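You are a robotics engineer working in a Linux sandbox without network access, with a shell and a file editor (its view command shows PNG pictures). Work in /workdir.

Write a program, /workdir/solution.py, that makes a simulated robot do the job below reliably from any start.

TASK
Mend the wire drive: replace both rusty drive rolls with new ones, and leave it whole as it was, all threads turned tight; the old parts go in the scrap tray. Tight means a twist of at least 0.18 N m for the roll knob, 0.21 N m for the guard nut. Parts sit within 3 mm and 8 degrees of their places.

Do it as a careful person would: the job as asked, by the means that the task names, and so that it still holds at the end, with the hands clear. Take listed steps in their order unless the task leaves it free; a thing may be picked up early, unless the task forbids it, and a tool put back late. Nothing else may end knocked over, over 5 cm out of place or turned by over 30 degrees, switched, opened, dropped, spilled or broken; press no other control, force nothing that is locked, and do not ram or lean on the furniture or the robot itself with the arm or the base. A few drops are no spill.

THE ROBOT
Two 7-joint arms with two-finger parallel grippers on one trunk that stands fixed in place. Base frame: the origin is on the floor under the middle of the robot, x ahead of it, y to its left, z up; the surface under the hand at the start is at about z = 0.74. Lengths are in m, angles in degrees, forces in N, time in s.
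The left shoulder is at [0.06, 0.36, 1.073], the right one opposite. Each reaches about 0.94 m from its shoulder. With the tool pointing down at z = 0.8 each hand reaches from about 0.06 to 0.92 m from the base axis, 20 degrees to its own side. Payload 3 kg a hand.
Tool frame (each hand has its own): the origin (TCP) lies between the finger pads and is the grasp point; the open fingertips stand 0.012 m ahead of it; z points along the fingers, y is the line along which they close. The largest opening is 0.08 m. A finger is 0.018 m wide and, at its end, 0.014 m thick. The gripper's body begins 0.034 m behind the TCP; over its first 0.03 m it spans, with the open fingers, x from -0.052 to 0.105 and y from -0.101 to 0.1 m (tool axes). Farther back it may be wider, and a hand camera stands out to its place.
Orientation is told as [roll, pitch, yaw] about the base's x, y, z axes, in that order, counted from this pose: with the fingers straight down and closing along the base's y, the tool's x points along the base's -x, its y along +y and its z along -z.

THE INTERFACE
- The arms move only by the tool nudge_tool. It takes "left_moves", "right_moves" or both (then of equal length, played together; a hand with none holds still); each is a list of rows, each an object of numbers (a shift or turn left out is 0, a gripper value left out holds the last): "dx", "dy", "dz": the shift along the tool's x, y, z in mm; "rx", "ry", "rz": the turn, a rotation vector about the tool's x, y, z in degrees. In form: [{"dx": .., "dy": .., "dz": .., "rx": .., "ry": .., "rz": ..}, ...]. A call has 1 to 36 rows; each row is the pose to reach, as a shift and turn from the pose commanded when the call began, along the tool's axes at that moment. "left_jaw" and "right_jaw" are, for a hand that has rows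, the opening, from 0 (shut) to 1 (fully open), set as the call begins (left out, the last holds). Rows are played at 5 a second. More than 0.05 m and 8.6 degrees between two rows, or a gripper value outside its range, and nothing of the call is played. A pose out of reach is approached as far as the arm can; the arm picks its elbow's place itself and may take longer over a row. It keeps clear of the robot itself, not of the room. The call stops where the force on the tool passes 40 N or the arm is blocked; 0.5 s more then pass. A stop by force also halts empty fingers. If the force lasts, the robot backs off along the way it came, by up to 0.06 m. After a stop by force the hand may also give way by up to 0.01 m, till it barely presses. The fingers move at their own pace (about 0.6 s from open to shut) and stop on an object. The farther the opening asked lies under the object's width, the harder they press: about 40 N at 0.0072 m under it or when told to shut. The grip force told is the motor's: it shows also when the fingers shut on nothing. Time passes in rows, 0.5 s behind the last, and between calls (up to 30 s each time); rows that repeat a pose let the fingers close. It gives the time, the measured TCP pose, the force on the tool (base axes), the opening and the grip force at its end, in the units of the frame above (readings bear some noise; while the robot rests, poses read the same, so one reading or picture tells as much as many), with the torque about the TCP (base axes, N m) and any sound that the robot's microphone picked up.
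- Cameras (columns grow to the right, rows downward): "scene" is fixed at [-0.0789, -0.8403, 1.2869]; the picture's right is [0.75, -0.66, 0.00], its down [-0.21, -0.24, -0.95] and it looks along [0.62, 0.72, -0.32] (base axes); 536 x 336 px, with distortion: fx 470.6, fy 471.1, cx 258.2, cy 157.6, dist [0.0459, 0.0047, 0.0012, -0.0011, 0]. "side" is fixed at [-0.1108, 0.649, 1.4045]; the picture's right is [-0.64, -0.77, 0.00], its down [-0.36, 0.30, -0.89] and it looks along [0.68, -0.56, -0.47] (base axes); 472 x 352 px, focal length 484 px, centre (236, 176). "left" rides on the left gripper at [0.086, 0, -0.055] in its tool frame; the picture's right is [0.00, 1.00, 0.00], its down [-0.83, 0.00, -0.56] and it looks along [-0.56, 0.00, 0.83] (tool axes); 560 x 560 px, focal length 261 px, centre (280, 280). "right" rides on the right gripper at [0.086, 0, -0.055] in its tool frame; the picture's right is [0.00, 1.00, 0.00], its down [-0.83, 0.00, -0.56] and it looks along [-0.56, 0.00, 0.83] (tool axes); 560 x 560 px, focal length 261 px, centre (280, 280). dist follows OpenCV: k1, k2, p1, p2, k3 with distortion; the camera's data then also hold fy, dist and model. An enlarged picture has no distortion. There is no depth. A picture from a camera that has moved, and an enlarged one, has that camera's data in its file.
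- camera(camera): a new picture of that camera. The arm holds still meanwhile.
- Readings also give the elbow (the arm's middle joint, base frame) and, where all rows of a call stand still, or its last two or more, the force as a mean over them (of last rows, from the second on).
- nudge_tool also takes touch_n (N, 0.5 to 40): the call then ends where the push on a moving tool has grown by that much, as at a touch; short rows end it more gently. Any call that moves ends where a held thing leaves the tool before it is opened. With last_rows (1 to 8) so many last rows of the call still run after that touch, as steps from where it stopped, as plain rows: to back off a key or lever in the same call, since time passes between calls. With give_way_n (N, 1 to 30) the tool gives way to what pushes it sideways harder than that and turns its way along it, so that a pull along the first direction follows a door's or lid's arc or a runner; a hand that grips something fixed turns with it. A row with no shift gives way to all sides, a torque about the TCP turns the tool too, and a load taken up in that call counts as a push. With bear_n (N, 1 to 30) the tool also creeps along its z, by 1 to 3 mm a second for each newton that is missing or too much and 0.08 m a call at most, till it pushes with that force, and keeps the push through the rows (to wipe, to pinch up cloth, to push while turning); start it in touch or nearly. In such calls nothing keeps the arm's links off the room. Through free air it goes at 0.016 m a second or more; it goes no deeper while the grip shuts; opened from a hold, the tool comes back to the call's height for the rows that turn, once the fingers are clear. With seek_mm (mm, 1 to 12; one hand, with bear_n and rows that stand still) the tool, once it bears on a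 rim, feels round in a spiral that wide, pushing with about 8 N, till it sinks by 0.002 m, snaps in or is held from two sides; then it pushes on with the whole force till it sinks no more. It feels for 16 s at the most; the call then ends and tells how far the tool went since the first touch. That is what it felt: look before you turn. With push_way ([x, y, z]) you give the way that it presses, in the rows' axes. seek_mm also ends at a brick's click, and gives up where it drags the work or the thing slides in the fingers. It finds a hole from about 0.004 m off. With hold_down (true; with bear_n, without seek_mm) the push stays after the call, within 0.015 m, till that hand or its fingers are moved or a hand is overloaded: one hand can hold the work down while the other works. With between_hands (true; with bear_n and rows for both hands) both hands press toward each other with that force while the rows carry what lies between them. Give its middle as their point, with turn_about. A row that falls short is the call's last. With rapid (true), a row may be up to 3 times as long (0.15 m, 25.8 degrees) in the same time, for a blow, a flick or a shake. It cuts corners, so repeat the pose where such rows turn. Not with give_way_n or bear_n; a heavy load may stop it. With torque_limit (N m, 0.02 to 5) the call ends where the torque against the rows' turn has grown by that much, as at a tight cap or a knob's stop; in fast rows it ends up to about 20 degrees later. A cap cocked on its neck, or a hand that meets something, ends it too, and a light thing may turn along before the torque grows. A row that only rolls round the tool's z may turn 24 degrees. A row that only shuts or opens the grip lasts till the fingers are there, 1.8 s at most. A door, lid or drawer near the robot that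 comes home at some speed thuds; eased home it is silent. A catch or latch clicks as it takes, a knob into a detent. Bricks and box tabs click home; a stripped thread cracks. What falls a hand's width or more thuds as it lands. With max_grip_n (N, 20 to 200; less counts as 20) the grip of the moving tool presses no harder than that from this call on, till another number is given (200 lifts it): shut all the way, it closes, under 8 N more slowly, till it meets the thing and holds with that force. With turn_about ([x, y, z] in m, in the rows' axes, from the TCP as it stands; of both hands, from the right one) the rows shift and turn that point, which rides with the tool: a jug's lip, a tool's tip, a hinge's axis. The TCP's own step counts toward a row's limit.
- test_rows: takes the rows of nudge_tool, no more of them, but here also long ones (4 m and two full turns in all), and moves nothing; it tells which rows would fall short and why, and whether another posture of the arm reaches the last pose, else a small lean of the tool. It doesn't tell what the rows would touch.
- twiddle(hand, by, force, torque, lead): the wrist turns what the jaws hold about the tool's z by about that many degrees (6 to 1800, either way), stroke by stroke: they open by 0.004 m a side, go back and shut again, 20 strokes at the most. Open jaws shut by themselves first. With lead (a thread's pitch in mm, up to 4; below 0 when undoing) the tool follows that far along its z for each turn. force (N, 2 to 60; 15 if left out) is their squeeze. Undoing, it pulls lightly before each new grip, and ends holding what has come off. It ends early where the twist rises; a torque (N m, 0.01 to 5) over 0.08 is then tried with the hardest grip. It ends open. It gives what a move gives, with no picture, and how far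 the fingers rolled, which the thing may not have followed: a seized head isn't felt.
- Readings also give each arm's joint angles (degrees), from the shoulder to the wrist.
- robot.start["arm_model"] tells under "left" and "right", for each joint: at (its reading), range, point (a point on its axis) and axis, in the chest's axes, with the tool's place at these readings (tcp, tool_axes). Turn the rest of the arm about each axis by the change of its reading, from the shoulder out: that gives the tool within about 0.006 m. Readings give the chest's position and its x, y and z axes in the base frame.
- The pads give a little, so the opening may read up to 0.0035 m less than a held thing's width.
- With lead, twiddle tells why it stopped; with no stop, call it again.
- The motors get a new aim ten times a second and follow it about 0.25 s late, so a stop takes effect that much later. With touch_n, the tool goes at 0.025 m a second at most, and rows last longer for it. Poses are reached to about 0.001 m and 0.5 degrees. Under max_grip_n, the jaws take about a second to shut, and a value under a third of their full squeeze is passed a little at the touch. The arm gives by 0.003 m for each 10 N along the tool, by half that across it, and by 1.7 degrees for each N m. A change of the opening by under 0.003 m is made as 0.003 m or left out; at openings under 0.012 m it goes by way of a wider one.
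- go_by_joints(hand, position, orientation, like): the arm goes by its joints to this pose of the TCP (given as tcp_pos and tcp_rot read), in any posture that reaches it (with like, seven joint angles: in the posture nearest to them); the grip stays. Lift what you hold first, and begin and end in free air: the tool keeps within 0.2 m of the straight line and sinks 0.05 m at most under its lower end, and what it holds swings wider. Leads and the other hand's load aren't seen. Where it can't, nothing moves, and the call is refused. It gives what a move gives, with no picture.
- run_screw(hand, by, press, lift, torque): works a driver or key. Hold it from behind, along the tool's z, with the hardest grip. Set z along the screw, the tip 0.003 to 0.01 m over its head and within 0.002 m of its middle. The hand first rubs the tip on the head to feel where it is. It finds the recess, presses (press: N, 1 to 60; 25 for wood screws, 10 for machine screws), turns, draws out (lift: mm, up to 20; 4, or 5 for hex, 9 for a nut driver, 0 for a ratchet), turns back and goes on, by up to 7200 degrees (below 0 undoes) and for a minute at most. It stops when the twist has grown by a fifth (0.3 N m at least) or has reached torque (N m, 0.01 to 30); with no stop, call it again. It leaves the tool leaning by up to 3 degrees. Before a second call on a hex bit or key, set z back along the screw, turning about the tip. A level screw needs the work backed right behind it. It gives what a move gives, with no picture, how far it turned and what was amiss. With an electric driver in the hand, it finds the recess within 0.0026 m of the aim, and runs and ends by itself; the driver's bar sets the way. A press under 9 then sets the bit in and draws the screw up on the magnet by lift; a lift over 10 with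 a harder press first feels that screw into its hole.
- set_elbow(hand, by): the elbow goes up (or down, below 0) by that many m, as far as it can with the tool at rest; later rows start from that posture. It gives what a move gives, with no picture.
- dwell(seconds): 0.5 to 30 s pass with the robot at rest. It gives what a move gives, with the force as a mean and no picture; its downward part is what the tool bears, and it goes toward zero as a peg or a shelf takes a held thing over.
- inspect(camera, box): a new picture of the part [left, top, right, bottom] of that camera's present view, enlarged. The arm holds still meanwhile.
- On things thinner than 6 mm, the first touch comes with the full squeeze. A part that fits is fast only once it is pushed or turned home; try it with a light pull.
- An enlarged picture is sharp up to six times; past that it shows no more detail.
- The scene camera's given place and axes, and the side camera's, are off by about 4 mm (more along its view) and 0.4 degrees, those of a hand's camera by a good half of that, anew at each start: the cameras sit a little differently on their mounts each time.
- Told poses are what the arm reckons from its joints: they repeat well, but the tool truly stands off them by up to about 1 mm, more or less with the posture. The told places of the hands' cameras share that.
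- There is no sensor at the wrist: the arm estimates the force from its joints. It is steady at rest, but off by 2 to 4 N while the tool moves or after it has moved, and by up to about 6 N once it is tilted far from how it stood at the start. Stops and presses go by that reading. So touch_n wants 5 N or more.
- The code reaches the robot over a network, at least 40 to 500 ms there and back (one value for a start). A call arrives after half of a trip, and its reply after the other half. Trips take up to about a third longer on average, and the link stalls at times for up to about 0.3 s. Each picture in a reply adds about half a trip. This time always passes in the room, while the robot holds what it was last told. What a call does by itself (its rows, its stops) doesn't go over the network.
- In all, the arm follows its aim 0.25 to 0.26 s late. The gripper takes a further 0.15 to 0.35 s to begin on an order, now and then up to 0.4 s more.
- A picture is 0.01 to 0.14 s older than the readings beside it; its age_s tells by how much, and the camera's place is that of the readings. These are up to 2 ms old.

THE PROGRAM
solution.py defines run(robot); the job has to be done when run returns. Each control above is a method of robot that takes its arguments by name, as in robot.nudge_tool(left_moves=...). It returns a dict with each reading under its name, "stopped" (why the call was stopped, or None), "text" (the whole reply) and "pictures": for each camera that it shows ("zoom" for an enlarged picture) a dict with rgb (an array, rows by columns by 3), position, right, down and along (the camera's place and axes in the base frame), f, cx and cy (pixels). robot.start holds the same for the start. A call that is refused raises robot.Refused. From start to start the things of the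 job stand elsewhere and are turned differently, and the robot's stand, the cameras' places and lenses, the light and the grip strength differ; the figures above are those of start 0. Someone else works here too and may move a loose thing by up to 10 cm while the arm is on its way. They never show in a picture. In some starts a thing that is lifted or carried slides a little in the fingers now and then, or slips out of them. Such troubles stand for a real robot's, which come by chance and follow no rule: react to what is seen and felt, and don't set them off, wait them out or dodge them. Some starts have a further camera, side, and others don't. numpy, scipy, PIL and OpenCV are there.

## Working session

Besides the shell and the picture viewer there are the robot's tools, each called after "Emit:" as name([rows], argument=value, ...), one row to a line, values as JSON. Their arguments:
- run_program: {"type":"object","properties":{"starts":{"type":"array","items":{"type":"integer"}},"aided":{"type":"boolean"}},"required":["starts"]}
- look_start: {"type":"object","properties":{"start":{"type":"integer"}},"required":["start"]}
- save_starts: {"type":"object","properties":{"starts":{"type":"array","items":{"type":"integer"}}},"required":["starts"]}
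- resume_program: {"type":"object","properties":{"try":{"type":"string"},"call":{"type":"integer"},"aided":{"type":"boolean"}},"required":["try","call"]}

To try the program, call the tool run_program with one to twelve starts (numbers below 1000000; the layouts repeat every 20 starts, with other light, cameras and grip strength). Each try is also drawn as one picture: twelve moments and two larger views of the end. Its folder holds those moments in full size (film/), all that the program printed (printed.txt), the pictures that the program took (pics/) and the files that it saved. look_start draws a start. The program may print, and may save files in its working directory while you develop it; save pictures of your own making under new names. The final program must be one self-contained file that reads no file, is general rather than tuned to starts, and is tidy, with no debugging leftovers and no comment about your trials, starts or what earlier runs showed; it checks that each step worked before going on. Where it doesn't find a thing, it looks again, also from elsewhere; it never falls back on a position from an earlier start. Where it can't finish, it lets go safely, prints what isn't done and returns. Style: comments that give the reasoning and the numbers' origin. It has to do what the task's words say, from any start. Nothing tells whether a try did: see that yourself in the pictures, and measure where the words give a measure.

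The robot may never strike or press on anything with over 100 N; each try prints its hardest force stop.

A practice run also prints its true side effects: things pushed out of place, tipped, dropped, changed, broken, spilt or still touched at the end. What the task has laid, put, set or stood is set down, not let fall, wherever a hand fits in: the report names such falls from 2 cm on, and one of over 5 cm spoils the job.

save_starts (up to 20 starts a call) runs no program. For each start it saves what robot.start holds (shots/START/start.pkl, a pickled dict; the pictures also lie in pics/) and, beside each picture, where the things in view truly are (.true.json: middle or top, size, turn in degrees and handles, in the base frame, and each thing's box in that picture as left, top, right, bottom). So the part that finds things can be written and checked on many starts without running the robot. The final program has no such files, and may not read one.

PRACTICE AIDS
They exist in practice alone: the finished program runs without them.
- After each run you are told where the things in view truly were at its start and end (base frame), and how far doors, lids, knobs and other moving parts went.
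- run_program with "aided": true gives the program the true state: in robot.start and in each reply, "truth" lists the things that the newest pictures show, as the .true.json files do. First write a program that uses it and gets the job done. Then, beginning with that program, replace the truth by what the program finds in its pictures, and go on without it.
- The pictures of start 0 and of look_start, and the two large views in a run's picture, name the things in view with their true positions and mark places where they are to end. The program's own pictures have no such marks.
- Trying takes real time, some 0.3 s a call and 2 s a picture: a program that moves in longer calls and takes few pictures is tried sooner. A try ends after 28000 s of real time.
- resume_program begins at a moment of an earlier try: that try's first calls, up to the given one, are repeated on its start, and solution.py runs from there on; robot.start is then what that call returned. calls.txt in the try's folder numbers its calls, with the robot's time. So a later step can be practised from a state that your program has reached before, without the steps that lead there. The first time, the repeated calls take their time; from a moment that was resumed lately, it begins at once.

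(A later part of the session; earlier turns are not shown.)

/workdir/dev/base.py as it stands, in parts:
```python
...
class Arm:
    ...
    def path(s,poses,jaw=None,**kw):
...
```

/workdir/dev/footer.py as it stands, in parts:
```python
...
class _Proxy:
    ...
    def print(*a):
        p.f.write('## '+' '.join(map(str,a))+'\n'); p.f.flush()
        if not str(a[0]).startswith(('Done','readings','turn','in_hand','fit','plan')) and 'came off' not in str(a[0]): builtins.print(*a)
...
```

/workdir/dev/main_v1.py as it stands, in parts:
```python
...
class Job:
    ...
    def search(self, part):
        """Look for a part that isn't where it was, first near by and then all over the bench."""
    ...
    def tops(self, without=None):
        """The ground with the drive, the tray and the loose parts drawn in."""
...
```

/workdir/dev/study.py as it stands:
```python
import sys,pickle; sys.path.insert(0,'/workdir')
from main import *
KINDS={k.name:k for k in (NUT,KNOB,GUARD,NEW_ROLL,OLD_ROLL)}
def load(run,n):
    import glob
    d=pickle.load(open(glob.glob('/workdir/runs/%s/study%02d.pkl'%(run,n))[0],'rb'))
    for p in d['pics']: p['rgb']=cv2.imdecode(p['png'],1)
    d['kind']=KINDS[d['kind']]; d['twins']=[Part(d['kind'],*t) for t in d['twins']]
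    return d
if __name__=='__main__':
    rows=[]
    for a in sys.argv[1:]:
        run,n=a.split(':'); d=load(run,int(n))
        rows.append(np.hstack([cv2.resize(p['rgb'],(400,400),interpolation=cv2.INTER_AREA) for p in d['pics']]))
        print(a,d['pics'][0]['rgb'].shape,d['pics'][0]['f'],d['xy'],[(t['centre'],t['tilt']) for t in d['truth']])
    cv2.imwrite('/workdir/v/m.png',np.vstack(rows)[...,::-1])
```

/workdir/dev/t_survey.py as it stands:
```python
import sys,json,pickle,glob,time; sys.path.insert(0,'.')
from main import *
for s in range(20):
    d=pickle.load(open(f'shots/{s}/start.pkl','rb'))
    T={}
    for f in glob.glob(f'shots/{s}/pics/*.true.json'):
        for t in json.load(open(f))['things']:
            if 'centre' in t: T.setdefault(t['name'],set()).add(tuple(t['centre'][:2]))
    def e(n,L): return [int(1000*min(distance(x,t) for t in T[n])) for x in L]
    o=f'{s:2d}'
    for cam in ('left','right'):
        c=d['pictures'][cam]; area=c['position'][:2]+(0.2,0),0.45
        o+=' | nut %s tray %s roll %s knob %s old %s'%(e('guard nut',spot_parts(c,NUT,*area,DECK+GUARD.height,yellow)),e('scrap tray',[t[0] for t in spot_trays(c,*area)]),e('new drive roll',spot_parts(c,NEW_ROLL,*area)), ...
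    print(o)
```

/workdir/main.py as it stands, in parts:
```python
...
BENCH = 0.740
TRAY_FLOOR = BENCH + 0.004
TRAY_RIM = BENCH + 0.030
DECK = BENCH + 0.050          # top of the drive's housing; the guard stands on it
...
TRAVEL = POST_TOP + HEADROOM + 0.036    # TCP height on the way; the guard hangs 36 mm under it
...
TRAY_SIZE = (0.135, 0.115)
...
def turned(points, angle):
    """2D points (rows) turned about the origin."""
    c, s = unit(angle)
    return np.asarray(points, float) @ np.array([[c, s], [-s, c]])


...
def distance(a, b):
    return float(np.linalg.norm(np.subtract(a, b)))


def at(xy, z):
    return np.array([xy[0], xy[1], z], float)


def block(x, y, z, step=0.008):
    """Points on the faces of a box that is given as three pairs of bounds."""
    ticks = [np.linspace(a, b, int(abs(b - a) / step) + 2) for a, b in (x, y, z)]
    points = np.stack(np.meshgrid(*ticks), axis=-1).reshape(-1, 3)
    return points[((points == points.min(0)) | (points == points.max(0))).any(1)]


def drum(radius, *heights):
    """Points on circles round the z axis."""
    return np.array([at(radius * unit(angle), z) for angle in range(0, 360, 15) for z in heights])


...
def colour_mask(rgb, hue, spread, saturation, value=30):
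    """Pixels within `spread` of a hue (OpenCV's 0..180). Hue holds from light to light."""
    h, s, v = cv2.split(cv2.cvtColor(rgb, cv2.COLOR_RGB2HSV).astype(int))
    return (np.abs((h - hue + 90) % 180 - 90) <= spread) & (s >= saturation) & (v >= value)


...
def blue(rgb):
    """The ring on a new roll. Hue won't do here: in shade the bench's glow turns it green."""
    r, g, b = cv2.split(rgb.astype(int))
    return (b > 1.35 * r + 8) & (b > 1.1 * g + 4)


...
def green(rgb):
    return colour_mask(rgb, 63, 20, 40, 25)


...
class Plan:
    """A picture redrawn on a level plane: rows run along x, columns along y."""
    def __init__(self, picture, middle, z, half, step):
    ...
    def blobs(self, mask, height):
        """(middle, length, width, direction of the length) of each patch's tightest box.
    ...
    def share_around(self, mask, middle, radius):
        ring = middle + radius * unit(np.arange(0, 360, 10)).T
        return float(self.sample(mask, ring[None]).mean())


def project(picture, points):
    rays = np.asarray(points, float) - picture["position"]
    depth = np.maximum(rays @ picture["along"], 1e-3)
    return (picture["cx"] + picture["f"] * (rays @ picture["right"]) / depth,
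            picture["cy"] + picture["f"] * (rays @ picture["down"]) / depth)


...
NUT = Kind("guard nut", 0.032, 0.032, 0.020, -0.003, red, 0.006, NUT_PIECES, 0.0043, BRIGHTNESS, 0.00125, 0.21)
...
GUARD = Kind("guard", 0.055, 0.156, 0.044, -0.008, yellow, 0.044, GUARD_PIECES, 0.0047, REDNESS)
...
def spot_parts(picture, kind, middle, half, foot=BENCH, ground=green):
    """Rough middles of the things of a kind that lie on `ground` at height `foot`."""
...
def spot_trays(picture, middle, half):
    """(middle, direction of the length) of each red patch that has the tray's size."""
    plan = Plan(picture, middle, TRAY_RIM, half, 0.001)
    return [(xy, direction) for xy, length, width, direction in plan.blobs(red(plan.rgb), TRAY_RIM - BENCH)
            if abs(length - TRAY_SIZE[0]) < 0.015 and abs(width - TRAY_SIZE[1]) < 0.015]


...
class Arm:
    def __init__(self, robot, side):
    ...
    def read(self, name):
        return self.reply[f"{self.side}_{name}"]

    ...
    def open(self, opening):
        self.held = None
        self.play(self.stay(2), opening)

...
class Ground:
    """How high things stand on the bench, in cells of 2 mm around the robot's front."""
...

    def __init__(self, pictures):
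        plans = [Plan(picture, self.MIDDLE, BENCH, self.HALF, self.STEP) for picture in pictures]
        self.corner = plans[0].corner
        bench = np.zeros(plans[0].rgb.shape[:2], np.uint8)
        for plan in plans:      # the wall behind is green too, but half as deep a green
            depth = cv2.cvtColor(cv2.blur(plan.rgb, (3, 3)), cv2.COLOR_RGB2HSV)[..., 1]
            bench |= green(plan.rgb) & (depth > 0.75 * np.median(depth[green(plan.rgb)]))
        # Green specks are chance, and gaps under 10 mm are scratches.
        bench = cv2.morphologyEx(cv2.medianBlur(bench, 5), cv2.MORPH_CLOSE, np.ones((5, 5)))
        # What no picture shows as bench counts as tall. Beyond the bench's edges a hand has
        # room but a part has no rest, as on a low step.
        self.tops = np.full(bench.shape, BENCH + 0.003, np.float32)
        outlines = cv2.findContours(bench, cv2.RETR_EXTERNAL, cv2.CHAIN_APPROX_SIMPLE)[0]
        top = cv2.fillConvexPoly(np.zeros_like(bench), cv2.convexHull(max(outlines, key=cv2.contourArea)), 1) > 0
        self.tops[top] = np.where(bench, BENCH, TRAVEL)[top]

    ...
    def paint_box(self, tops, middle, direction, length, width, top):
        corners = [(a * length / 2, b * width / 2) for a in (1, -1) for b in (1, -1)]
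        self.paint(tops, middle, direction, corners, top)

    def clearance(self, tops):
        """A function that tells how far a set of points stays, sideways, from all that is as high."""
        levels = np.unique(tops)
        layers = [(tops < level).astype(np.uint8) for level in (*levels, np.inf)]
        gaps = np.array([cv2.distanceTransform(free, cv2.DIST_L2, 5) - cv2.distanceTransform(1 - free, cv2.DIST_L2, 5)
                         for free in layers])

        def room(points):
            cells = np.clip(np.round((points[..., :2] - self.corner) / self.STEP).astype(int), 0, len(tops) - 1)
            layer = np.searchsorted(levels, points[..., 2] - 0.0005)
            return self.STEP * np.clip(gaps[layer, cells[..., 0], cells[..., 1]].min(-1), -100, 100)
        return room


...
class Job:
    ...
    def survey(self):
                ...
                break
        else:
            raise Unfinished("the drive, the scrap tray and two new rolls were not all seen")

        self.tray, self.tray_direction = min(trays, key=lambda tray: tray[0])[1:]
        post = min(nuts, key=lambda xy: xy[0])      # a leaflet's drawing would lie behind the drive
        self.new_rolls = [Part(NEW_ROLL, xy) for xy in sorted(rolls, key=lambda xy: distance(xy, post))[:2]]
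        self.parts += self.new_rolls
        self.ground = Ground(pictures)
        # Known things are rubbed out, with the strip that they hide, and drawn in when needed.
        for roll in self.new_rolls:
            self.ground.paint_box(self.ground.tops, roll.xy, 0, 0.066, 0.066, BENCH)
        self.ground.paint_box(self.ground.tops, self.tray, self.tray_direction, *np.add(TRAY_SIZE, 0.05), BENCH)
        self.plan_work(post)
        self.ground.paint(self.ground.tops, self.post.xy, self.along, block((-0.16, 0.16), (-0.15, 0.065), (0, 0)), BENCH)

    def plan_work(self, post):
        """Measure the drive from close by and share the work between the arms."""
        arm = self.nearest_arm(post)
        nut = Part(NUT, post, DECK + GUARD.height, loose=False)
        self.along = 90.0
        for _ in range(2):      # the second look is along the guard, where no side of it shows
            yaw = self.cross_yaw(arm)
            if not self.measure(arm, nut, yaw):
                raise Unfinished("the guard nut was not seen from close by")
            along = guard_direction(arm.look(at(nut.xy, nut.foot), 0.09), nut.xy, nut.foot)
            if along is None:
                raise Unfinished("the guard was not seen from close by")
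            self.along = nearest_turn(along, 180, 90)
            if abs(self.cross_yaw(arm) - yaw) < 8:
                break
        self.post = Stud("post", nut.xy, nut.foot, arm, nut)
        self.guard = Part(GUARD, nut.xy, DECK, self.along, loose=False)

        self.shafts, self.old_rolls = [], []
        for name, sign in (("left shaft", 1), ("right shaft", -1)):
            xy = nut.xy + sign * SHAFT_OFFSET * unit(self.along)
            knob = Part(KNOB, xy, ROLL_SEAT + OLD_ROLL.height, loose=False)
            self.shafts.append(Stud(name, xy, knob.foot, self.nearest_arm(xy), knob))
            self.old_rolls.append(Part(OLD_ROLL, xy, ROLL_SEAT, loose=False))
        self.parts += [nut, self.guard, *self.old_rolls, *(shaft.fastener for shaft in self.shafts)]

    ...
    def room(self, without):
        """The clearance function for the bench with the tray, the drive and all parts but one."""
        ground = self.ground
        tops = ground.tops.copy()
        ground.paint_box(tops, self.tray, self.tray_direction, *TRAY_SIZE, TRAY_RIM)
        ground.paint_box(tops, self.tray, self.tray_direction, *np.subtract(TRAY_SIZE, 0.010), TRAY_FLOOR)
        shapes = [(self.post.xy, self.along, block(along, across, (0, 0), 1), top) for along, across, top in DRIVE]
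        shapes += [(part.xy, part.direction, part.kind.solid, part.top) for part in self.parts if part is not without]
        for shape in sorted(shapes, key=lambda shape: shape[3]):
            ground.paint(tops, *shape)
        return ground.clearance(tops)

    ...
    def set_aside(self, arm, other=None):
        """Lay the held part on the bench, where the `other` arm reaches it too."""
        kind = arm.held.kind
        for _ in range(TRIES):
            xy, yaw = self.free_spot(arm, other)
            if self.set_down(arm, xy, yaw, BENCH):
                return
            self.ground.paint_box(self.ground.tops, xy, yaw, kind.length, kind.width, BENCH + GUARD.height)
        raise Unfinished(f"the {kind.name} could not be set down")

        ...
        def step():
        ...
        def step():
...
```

View /workdir/v/m.png

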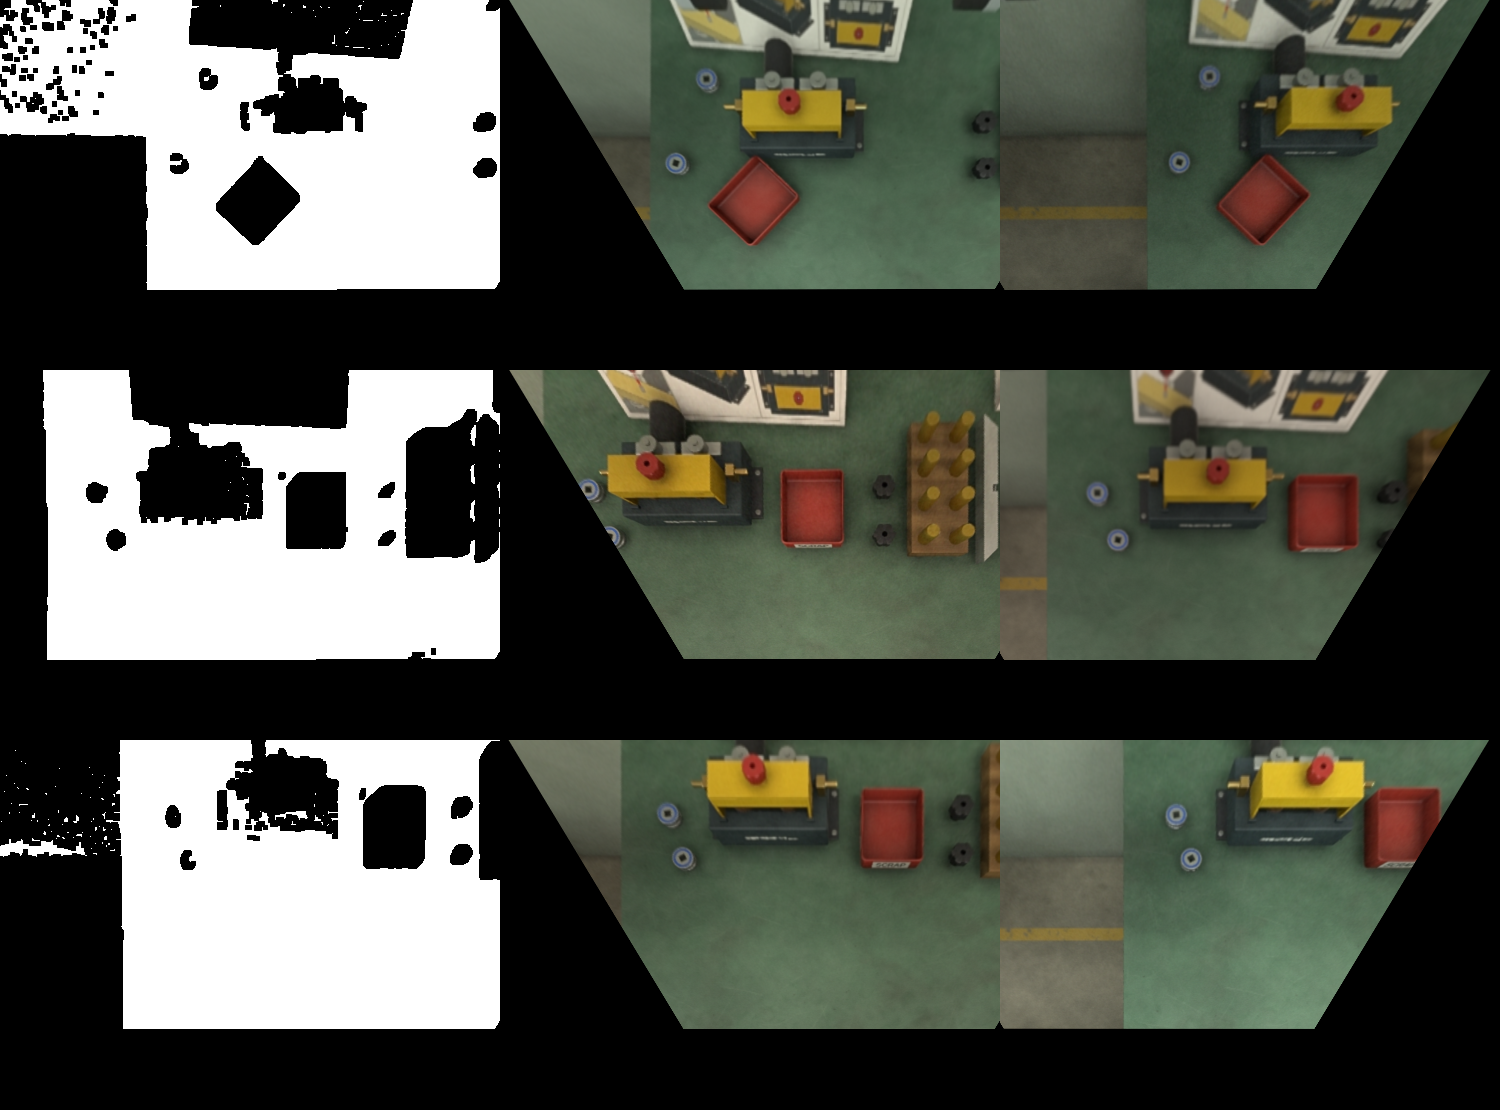

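```bash
cd /workdir; ls runs/026_start1/pics | head -14 | tr '\n' ' '; python dev/t_survey.py | sed 's/knob [^|]*//g' | cut -c1-150; head -12 runs/026_start1/log.txt | cut -c1-150
```

```text
000_left.json 000_left.png 000_right.json 000_right.png 000_scene.json 000_scene.png 000_side.json 000_side.png 003_left.json 003_left.png 004_right.json 004_right.png 009_zoom.json 009_zoom.png  0 | nut [5] tray [] roll [4, 3] | nut [2] tray [1] roll [] 
 1 | nut [1] tray [] roll [3] | nut [5] tray [2] roll [4] 
 2 | nut [1] tray [] roll [2, 2] | nut [1] tray [3] roll [3] 
 3 | nut [1] tray [] roll [2, 1] | nut [0] tray [0] roll [1] 
 4 | nut [4] tray [4] roll [2, 2] | nut [2] tray [2] roll [] 
 5 | nut [3] tray [] roll [2, 2] | nut [3] tray [2] roll [1] 
 6 | nut [3] tray [] roll [2] | nut [5] tray [7] roll [] 
 7 | nut [1] tray [] roll [3, 2] | nut [1] tray [5] roll [] 
 8 | nut [4] tray [] roll [3, 4] | nut [4] tray [4] roll [] 
 9 | nut [3] tray [] roll [2] | nut [5] tray [7] roll [8] 
10 | nut [7] tray [] roll [7, 6] | nut [5] tray [3] roll [3] 
11 | nut [6] tray [] roll [7, 7] | nut [1] tray [3] roll [2] 
12 | nut [8] tray [11] roll [7, 5] | nut [] tray [4] roll [3] 
13 | nut [2] tray [] roll [0, 0] | nut [] tray [4] roll [6] 
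14 | nut [2] tray [] roll [1, 1] | nut [6] tray [7] roll [] 
15 | nut [8] tray [3] roll [4, 1] | nut [5] tray [1] roll [4] 
16 | nut [5] tray [] roll [3, 3] | nut [8] tray [2] roll [] 
17 | nut [8] tray [] roll [5, 6] | nut [4] tray [1] roll [1] 
18 | nut [6] tray [9] roll [8, 5] | nut [3] tray [3] roll [3] 
19 | nut [2] tray [] roll [0, 1] | nut [5] tray [3] roll [] 
1 1s R survey/move/<genexpr> {'right_jaw': 1.0} p539.8,-180.2,1099.7 r0.0,0.1,0.1 F-2,-1,-1 Tz0.07 o79.9/0   <new_roll 598,189,747 y21 t0> <new_roll 7
2 2s L survey/move/<genexpr> {'left_jaw': 1.0} p539.8,180.1,1099.9 r0.0,0.1,0.0 F3,1,0 Tz-0.05 o79.9/0  
3 L run/run/survey/look camera
4 R run/run/survey/look camera
5 4s L rise/move/<genexpr>  p539.8,180.2,1100.1 r0.0,0.1,0.0 F3,1,0 Tz-0.04 o79.9/0  
6 6s L rest/move/<genexpr>  p450.2,450.0,1070.2 r-0.1,0.0,0.0 F0,-1,0 Tz-0.06 o79.9/0  
7 8s R travel/move/<genexpr> {'right_jaw': 0.6} p662.3,-4.8,954.4 r0.2,-0.2,4.9 F-0,0,0 Tz0.05 o48.0/0  
8 R cal/calibrate/sight/look inspect
9 13s R travel/move/<genexpr> {'right_jaw': 0.6} p662.5,-5.8,954.1 r0.2,0.0,159.8 F-1,-0,2 Tz0.14 o48.0/0  
10 14s R travel/move/<genexpr> {'right_jaw': 0.6} p662.9,-6.4,954.7 r0.3,0.0,175.1 F-1,-0,-0 Tz-0.04 o48.0/0  
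11 R cal/calibrate/sight/look inspect
12 17s R travel/move/<genexpr> {'right_jaw': 0.6} p668.4,-4.0,954.5 r-0.1,-0.1,90.0 F-1,-0,0 Tz0.04 o48.0/0  
```

```bash
cd /workdir; cat > dev/t_blue.py <<'E'
import sys,json,glob; sys.path.insert(0,'/workdir')
from main import *
from PIL import Image
def pic(f):
    j=json.load(open(f[:-4]+'.json')); p={k:np.array(j[k]) for k in('position','right','down','along')}; p.update(f=j['f'],cx=j['cx'],cy=j['cy'],rgb=np.array(Image.open(f).convert('RGB'))); return p
if __name__=='__main__':
  for f in ('runs/026_start1/pics/003_left.png','runs/026_start1/pics/004_right.png'):
    p=pic(f); pl=Plan(p,p['position'][:2]+(.2,0),BENCH+.014,.45,.001)
    for name,m in (('new',blue(pl.rgb)),('old',colour_mask(pl.rgb,112,12,60,70))):
        print(name,[(np.round(xy,3).tolist(),round(l*1000),round(w*1000)) for xy,l,w,_ in pl.blobs(m,0) if l>.015])
    print(spot_parts(p,NUT,p['position'][:2]+(.2,0),.45,DECK+GUARD.height,yellow),spot_trays(p,p['position'][:2]+(.2,0),.45))
E
python dev/t_blue.py; ls runs/026_start1/pics | sort | sed -n '8,12p;$p'
```

```text
new [([0.595, 0.189], 35, 35)]
old [([0.774, 0.158], 30, 12), ([0.768, 0.138], 36, 20), ([0.595, 0.189], 36, 36)]
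[array([ 0.66477192, -0.00463897])] []
new [([0.773, 0.135], 30, 11), ([0.766, 0.156], 35, 19), ([0.594, 0.19], 36, 35)]
old [([0.769, 0.147], 38, 36), ([0.594, 0.19], 37, 36)]
[array([ 0.66188707, -0.00515395])] [(array([ 0.64414486, -0.2284    ]), 180.0)]
000_side.png
003_left.json
003_left.png
004_right.json
004_right.png
835_zoom.png
```

```bash
cd /workdir; cat > dev/t_blue2.py <<'E'
from t_blue import *
import main,dataclasses
fs=[f for r in sorted(glob.glob('/workdir/runs/01[78]_*')+glob.glob('/workdir/runs/026_*')) for f in sorted(x for x in glob.glob(r+'/pics/*.png') if '/000_' not in x)[:2]]
fs+=[f for s in range(20) for f in glob.glob('/workdir/shots/%d/pics/*_left.png'%s)+glob.glob('/workdir/shots/%d/pics/*_right.png'%s)]
T={}
for s in range(20):
    T[s]={tuple(t['centre'][:2]) for f in glob.glob(f'/workdir/shots/{s}/pics/*.true.json') for t in json.load(open(f))['things'] if t['name']=='new drive roll'}
import re
P=[(int(re.search(r'(?:start|shots/)(\d+)',f).group(1))%20,pic(f)) for f in fs]
P=[(s,p,Plan(p,p['position'][:2]+(.2,0),BENCH+.014,.45,.001)) for s,p in P]
def mk(a,b,c,d):
    def f(rgb):
        r,g,bb=cv2.split(rgb.astype(int)); return (bb>a*r+b)&(bb>c*g+d)
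    return f
for name,fn in (('old',lambda r:colour_mask(r,112,12,60,70)),('new',blue),('1.25,6,1.05,3',mk(1.25,6,1.05,3)),('1.2,5,1.04,3',mk(1.2,5,1.04,3)),('1.15,5,1.03,3',mk(1.15,5,1.03,3)),('1.25,6,1.08,2',mk(1.25,6,1.08,2))):
  for k in (3,7):
    hit=false=vis=0
    for s,p,pl in P:
        m=cv2.morphologyEx(fn(pl.rgb).astype(np.uint8),cv2.MORPH_CLOSE,np.ones((k,k))); g=green(pl.rgb)
        f=[xy for xy,l,w,_ in pl.blobs(m,0) if .03<l<.052 and .028<w<.047 and pl.share_around(g,xy,l/2+.012)>.3]
        for xy in f:
            if min(distance(xy,t) for t in T[s])<.015: hit+=1
            else: false+=1
        vis+=sum(all(15<c<545 for c in project(p,at(t,.754))) for t in T[s])
    print(name,k,hit,'/',vis,'false',false)
E
cd dev; python t_blue2.py
```

```text
old 3 119 / 125 false 0
old 7 119 / 125 false 0
new 3 92 / 125 false 0
new 7 92 / 125 false 0
1.25,6,1.05,3 3 115 / 125 false 0
1.25,6,1.05,3 7 115 / 125 false 0
1.2,5,1.04,3 3 124 / 125 false 0
1.2,5,1.04,3 7 124 / 125 false 0
1.15,5,1.03,3 3 124 / 125 false 0
1.15,5,1.03,3 7 124 / 125 false 1
1.25,6,1.08,2 3 115 / 125 false 0
1.25,6,1.08,2 7 115 / 125 false 0
```

```bash
cd /workdir; python - <<'E'
s=open('main.py').read()
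s=s.replace('''    """The ring on a new roll. Hue won't do here: in shade the bench's glow turns it green."""
    r, g, b = cv2.split(rgb.astype(int))
    return (b > 1.35 * r + 8) & (b > 1.1 * g + 4)''','''    """The ring on a new roll, however dim; the bluish housing has as much green as blue."""
    r, g, b = cv2.split(rgb.astype(int))
    return (b > 1.2 * r + 5) & (b > 1.04 * g + 3)''')
open('main.py','w').write(s)
E
(cd dev; python t_fit.py new 026); python dev/t_ground.py 026_start0 026_start1 018_start2 018_start3 026_start4 026_start6 026_start7 017_start9 018_start12 026_start15 018_start16 018_start18 | sed 's/np.float64//g'
```

```text
Counter({'ok': 32, 'none': 3})
026_start0 [([0.668, 0.162], [(-90.0)]), ([0.507, 0.095], [(-90.0), (90.0)])]
026_start1 [([0.77, 0.146], [None]), ([0.595, 0.189], [(-30.0), (90.0)])]
018_start2 [([0.519, -0.013], [(0.0), (0.0)]), ([0.68, 0.232], [None])]
018_start3 [([0.556, -0.004], [(0.0), (0.0)]), ([0.47, 0.162], [(-90.0), (90.0)])]
026_start4 [([0.605, 0.277], [(-90.0)]), ([0.699, 0.309], [(-100.0)])]
026_start6 [([0.596, 0.261], [(-90.0)]), ([0.686, 0.301], [(50.0)])]
026_start7 [([0.695, 0.12], [(-90.0)]), ([0.78, 0.149], [(-120.0)])]
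017_start9 [([0.816, 0.209], [None]), ([0.619, 0.187], [(-180.0), (90.0)])]
018_start12 [([0.586, -0.012], [(-90.0), (90.0)]), ([0.566, 0.153], [(-90.0), (90.0)])]
026_start15 [([0.776, 0.084], [(0.0)]), ([0.61, 0.143], [None, (90.0)])]
018_start16 [([0.64, 0.063], [(-90.0), (90.0)]), ([0.739, 0.135], [(-90.0)])]
018_start18 [([0.543, 0.087], [(0.0), (0.0)]), ([0.671, 0.348], [None])]
```

View /workdir/v/m.png

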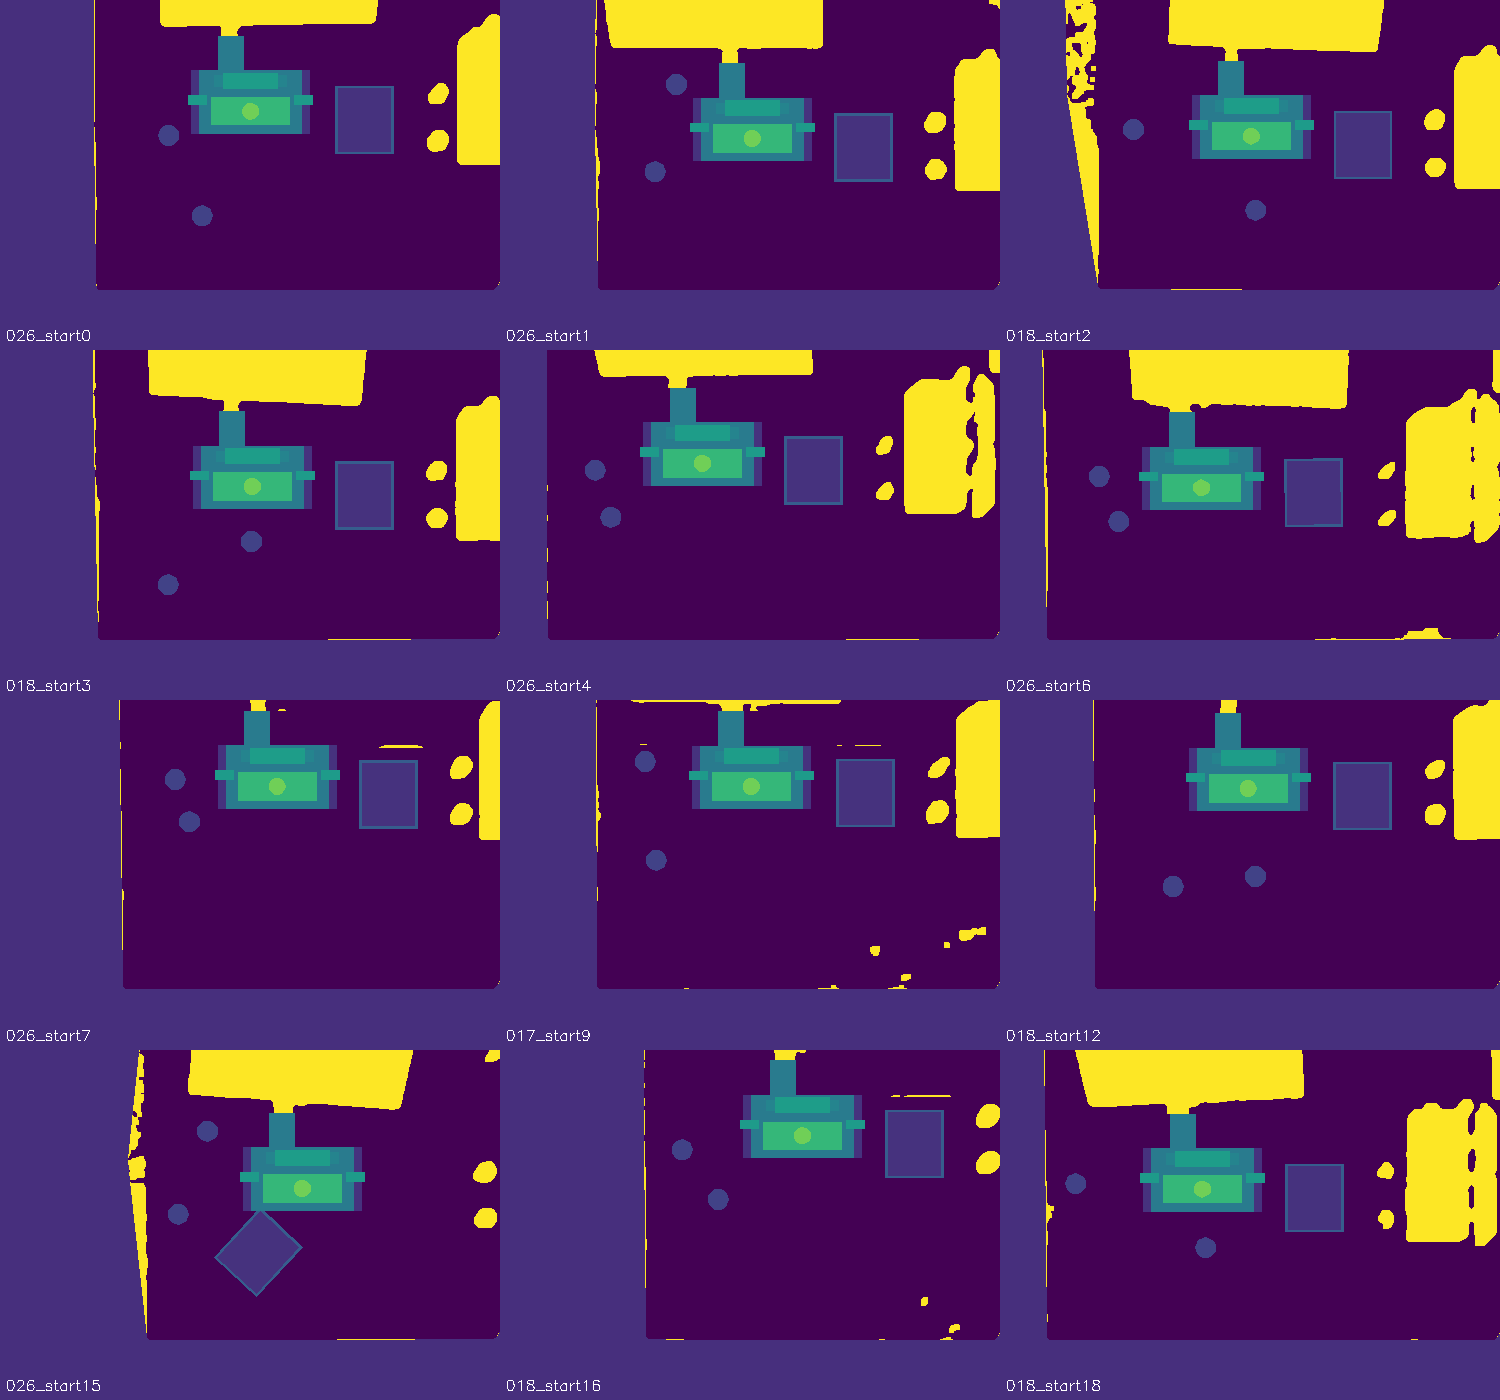

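```bash
cd /workdir; python - <<'E'
s=open('main.py').read()
a=s.index("    def __init__(self, pictures):\n        plans"); b=s.index("    def clearance(self, tops)")
s=s[:a]+'''    def __init__(self, pictures, known):
        """`known` lists (middle, direction, points) of things that are drawn in when needed."""
        plans = [Plan(picture, self.MIDDLE, BENCH, self.HALF, self.STEP) for picture in pictures]
        self.corner = plans[0].corner
        bare = np.zeros(plans[0].rgb.shape[:2], np.uint8)
        for plan in plans:      # the wall behind is green too, but half as deep a green
            depth = cv2.cvtColor(cv2.blur(plan.rgb, (3, 3)), cv2.COLOR_RGB2HSV)[..., 1]
            bare |= green(plan.rgb) & (depth > 0.8 * np.median(depth[green(plan.rgb)]))
        for thing in known:
            self.paint(bare, *thing, 1)
        solid = cv2.morphologyEx(cv2.medianBlur(bare, 3), cv2.MORPH_OPEN, np.ones((21, 21)))
        outlines = cv2.findContours(solid, cv2.RETR_EXTERNAL, cv2.CHAIN_APPROX_SIMPLE)[0]
        bench = cv2.fillConvexPoly(np.zeros_like(bare), cv2.convexHull(max(outlines, key=cv2.contourArea)), 1)

        # Beyond the bench's edges a hand has room but a part has no rest, as on a low step.
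        self.tops = np.where(bench, BENCH, BENCH + 0.003).astype(np.float32)
        # Patches under 10 mm are scratches. A tall thing hides much bench, so a patch counts
        # as tall only from 25 mm inside its edge.
        things = cv2.morphologyEx(bench & (1 - bare), cv2.MORPH_OPEN, np.ones((5, 5)))
        self.tops[things > 0] = BENCH + 0.040
        self.tops[cv2.erode(things, np.ones((25, 25))) > 0] = TRAVEL

    def paint(self, tops, middle, direction, points, top):
        """Draw in the outline of points that are given from a middle and a direction."""
        cells = (middle + turned(np.asarray(points)[:, :2], direction) - self.corner) / self.STEP
        cv2.fillConvexPoly(tops, cv2.convexHull(np.round(cells)[:, ::-1].astype(np.int32)), top)

'''+s[b:]
a=s.index("        self.ground = Ground(pictures)\n"); b=s.index("    def plan_work")
s=s[:a]+'''        self.plan_work(post)
        # The known things' outlines are widened by the strip of bench that they hide.
        self.ground = Ground(pictures, [(self.post.xy, self.along, block((-0.16, 0.16), (-0.16, 0.065), (0, 0))),
                                        (self.tray, self.tray_direction, rectangle(*np.add(TRAY_SIZE, 0.06))),
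                                        *((roll.xy, 0, rectangle(0.07, 0.07)) for roll in self.new_rolls)])

'''+s[b:]
s=s.replace('''def drum(radius''','''def rectangle(length, width):
    return np.array([(a * length / 2, b * width / 2) for a in (1, -1) for b in (1, -1)])


def drum(radius''')
s=s.replace('''        ground.paint_box(tops, self.tray, self.tray_direction, *TRAY_SIZE, TRAY_RIM)
        ground.paint_box(tops, self.tray, self.tray_direction, *np.subtract(TRAY_SIZE, 0.010), TRAY_FLOOR)
''','''        ground.paint(tops, self.tray, self.tray_direction, rectangle(*TRAY_SIZE), TRAY_RIM)
        ground.paint(tops, self.tray, self.tray_direction, rectangle(*np.subtract(TRAY_SIZE, 0.010)), TRAY_FLOOR)
''')
s=s.replace("self.ground.paint_box(self.ground.tops, xy, yaw, kind.length, kind.width, BENCH + GUARD.height)","self.ground.paint(self.ground.tops, xy, yaw, kind.solid, BENCH + GUARD.height)")
open('main.py','w').write(s)
E
grep -n paint_box main.py;  python dev/t_ground.py 026_start0 026_start1 018_start2 018_start3 026_start4 026_start6 026_start7 017_start9 018_start12 026_start15 018_start16 018_start18 | sed 's/np.float64//g'
```

```text
026_start0 [([0.668, 0.162], [(-90.0)]), ([0.507, 0.095], [(-90.0), (90.0)])]
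026_start1 [([0.77, 0.146], [(-130.0)]), ([0.595, 0.189], [(-90.0), (90.0)])]
018_start2 [([0.519, -0.013], [(0.0), (0.0)]), ([0.68, 0.232], [(-90.0)])]
018_start3 [([0.556, -0.004], [(0.0), (0.0)]), ([0.47, 0.162], [(-90.0), (90.0)])]
026_start4 [([0.605, 0.277], [(-90.0)]), ([0.699, 0.309], [(-90.0)])]
026_start6 [([0.596, 0.261], [(-90.0)]), ([0.686, 0.301], [(-90.0)])]
026_start7 [([0.695, 0.12], [(-90.0)]), ([0.78, 0.149], [(-90.0)])]
017_start9 [([0.816, 0.209], [(-90.0)]), ([0.619, 0.187], [(-90.0), (90.0)])]
018_start12 [([0.586, -0.012], [(-90.0), (90.0)]), ([0.566, 0.153], [(-90.0), (90.0)])]
026_start15 [([0.776, 0.084], [(10.0)]), ([0.61, 0.143], [(-90.0), (90.0)])]
018_start16 [([0.64, 0.063], [(-90.0), (90.0)]), ([0.739, 0.135], [(-90.0)])]
018_start18 [([0.543, 0.087], [(0.0), (0.0)]), ([0.671, 0.348], [(-90.0)])]
```

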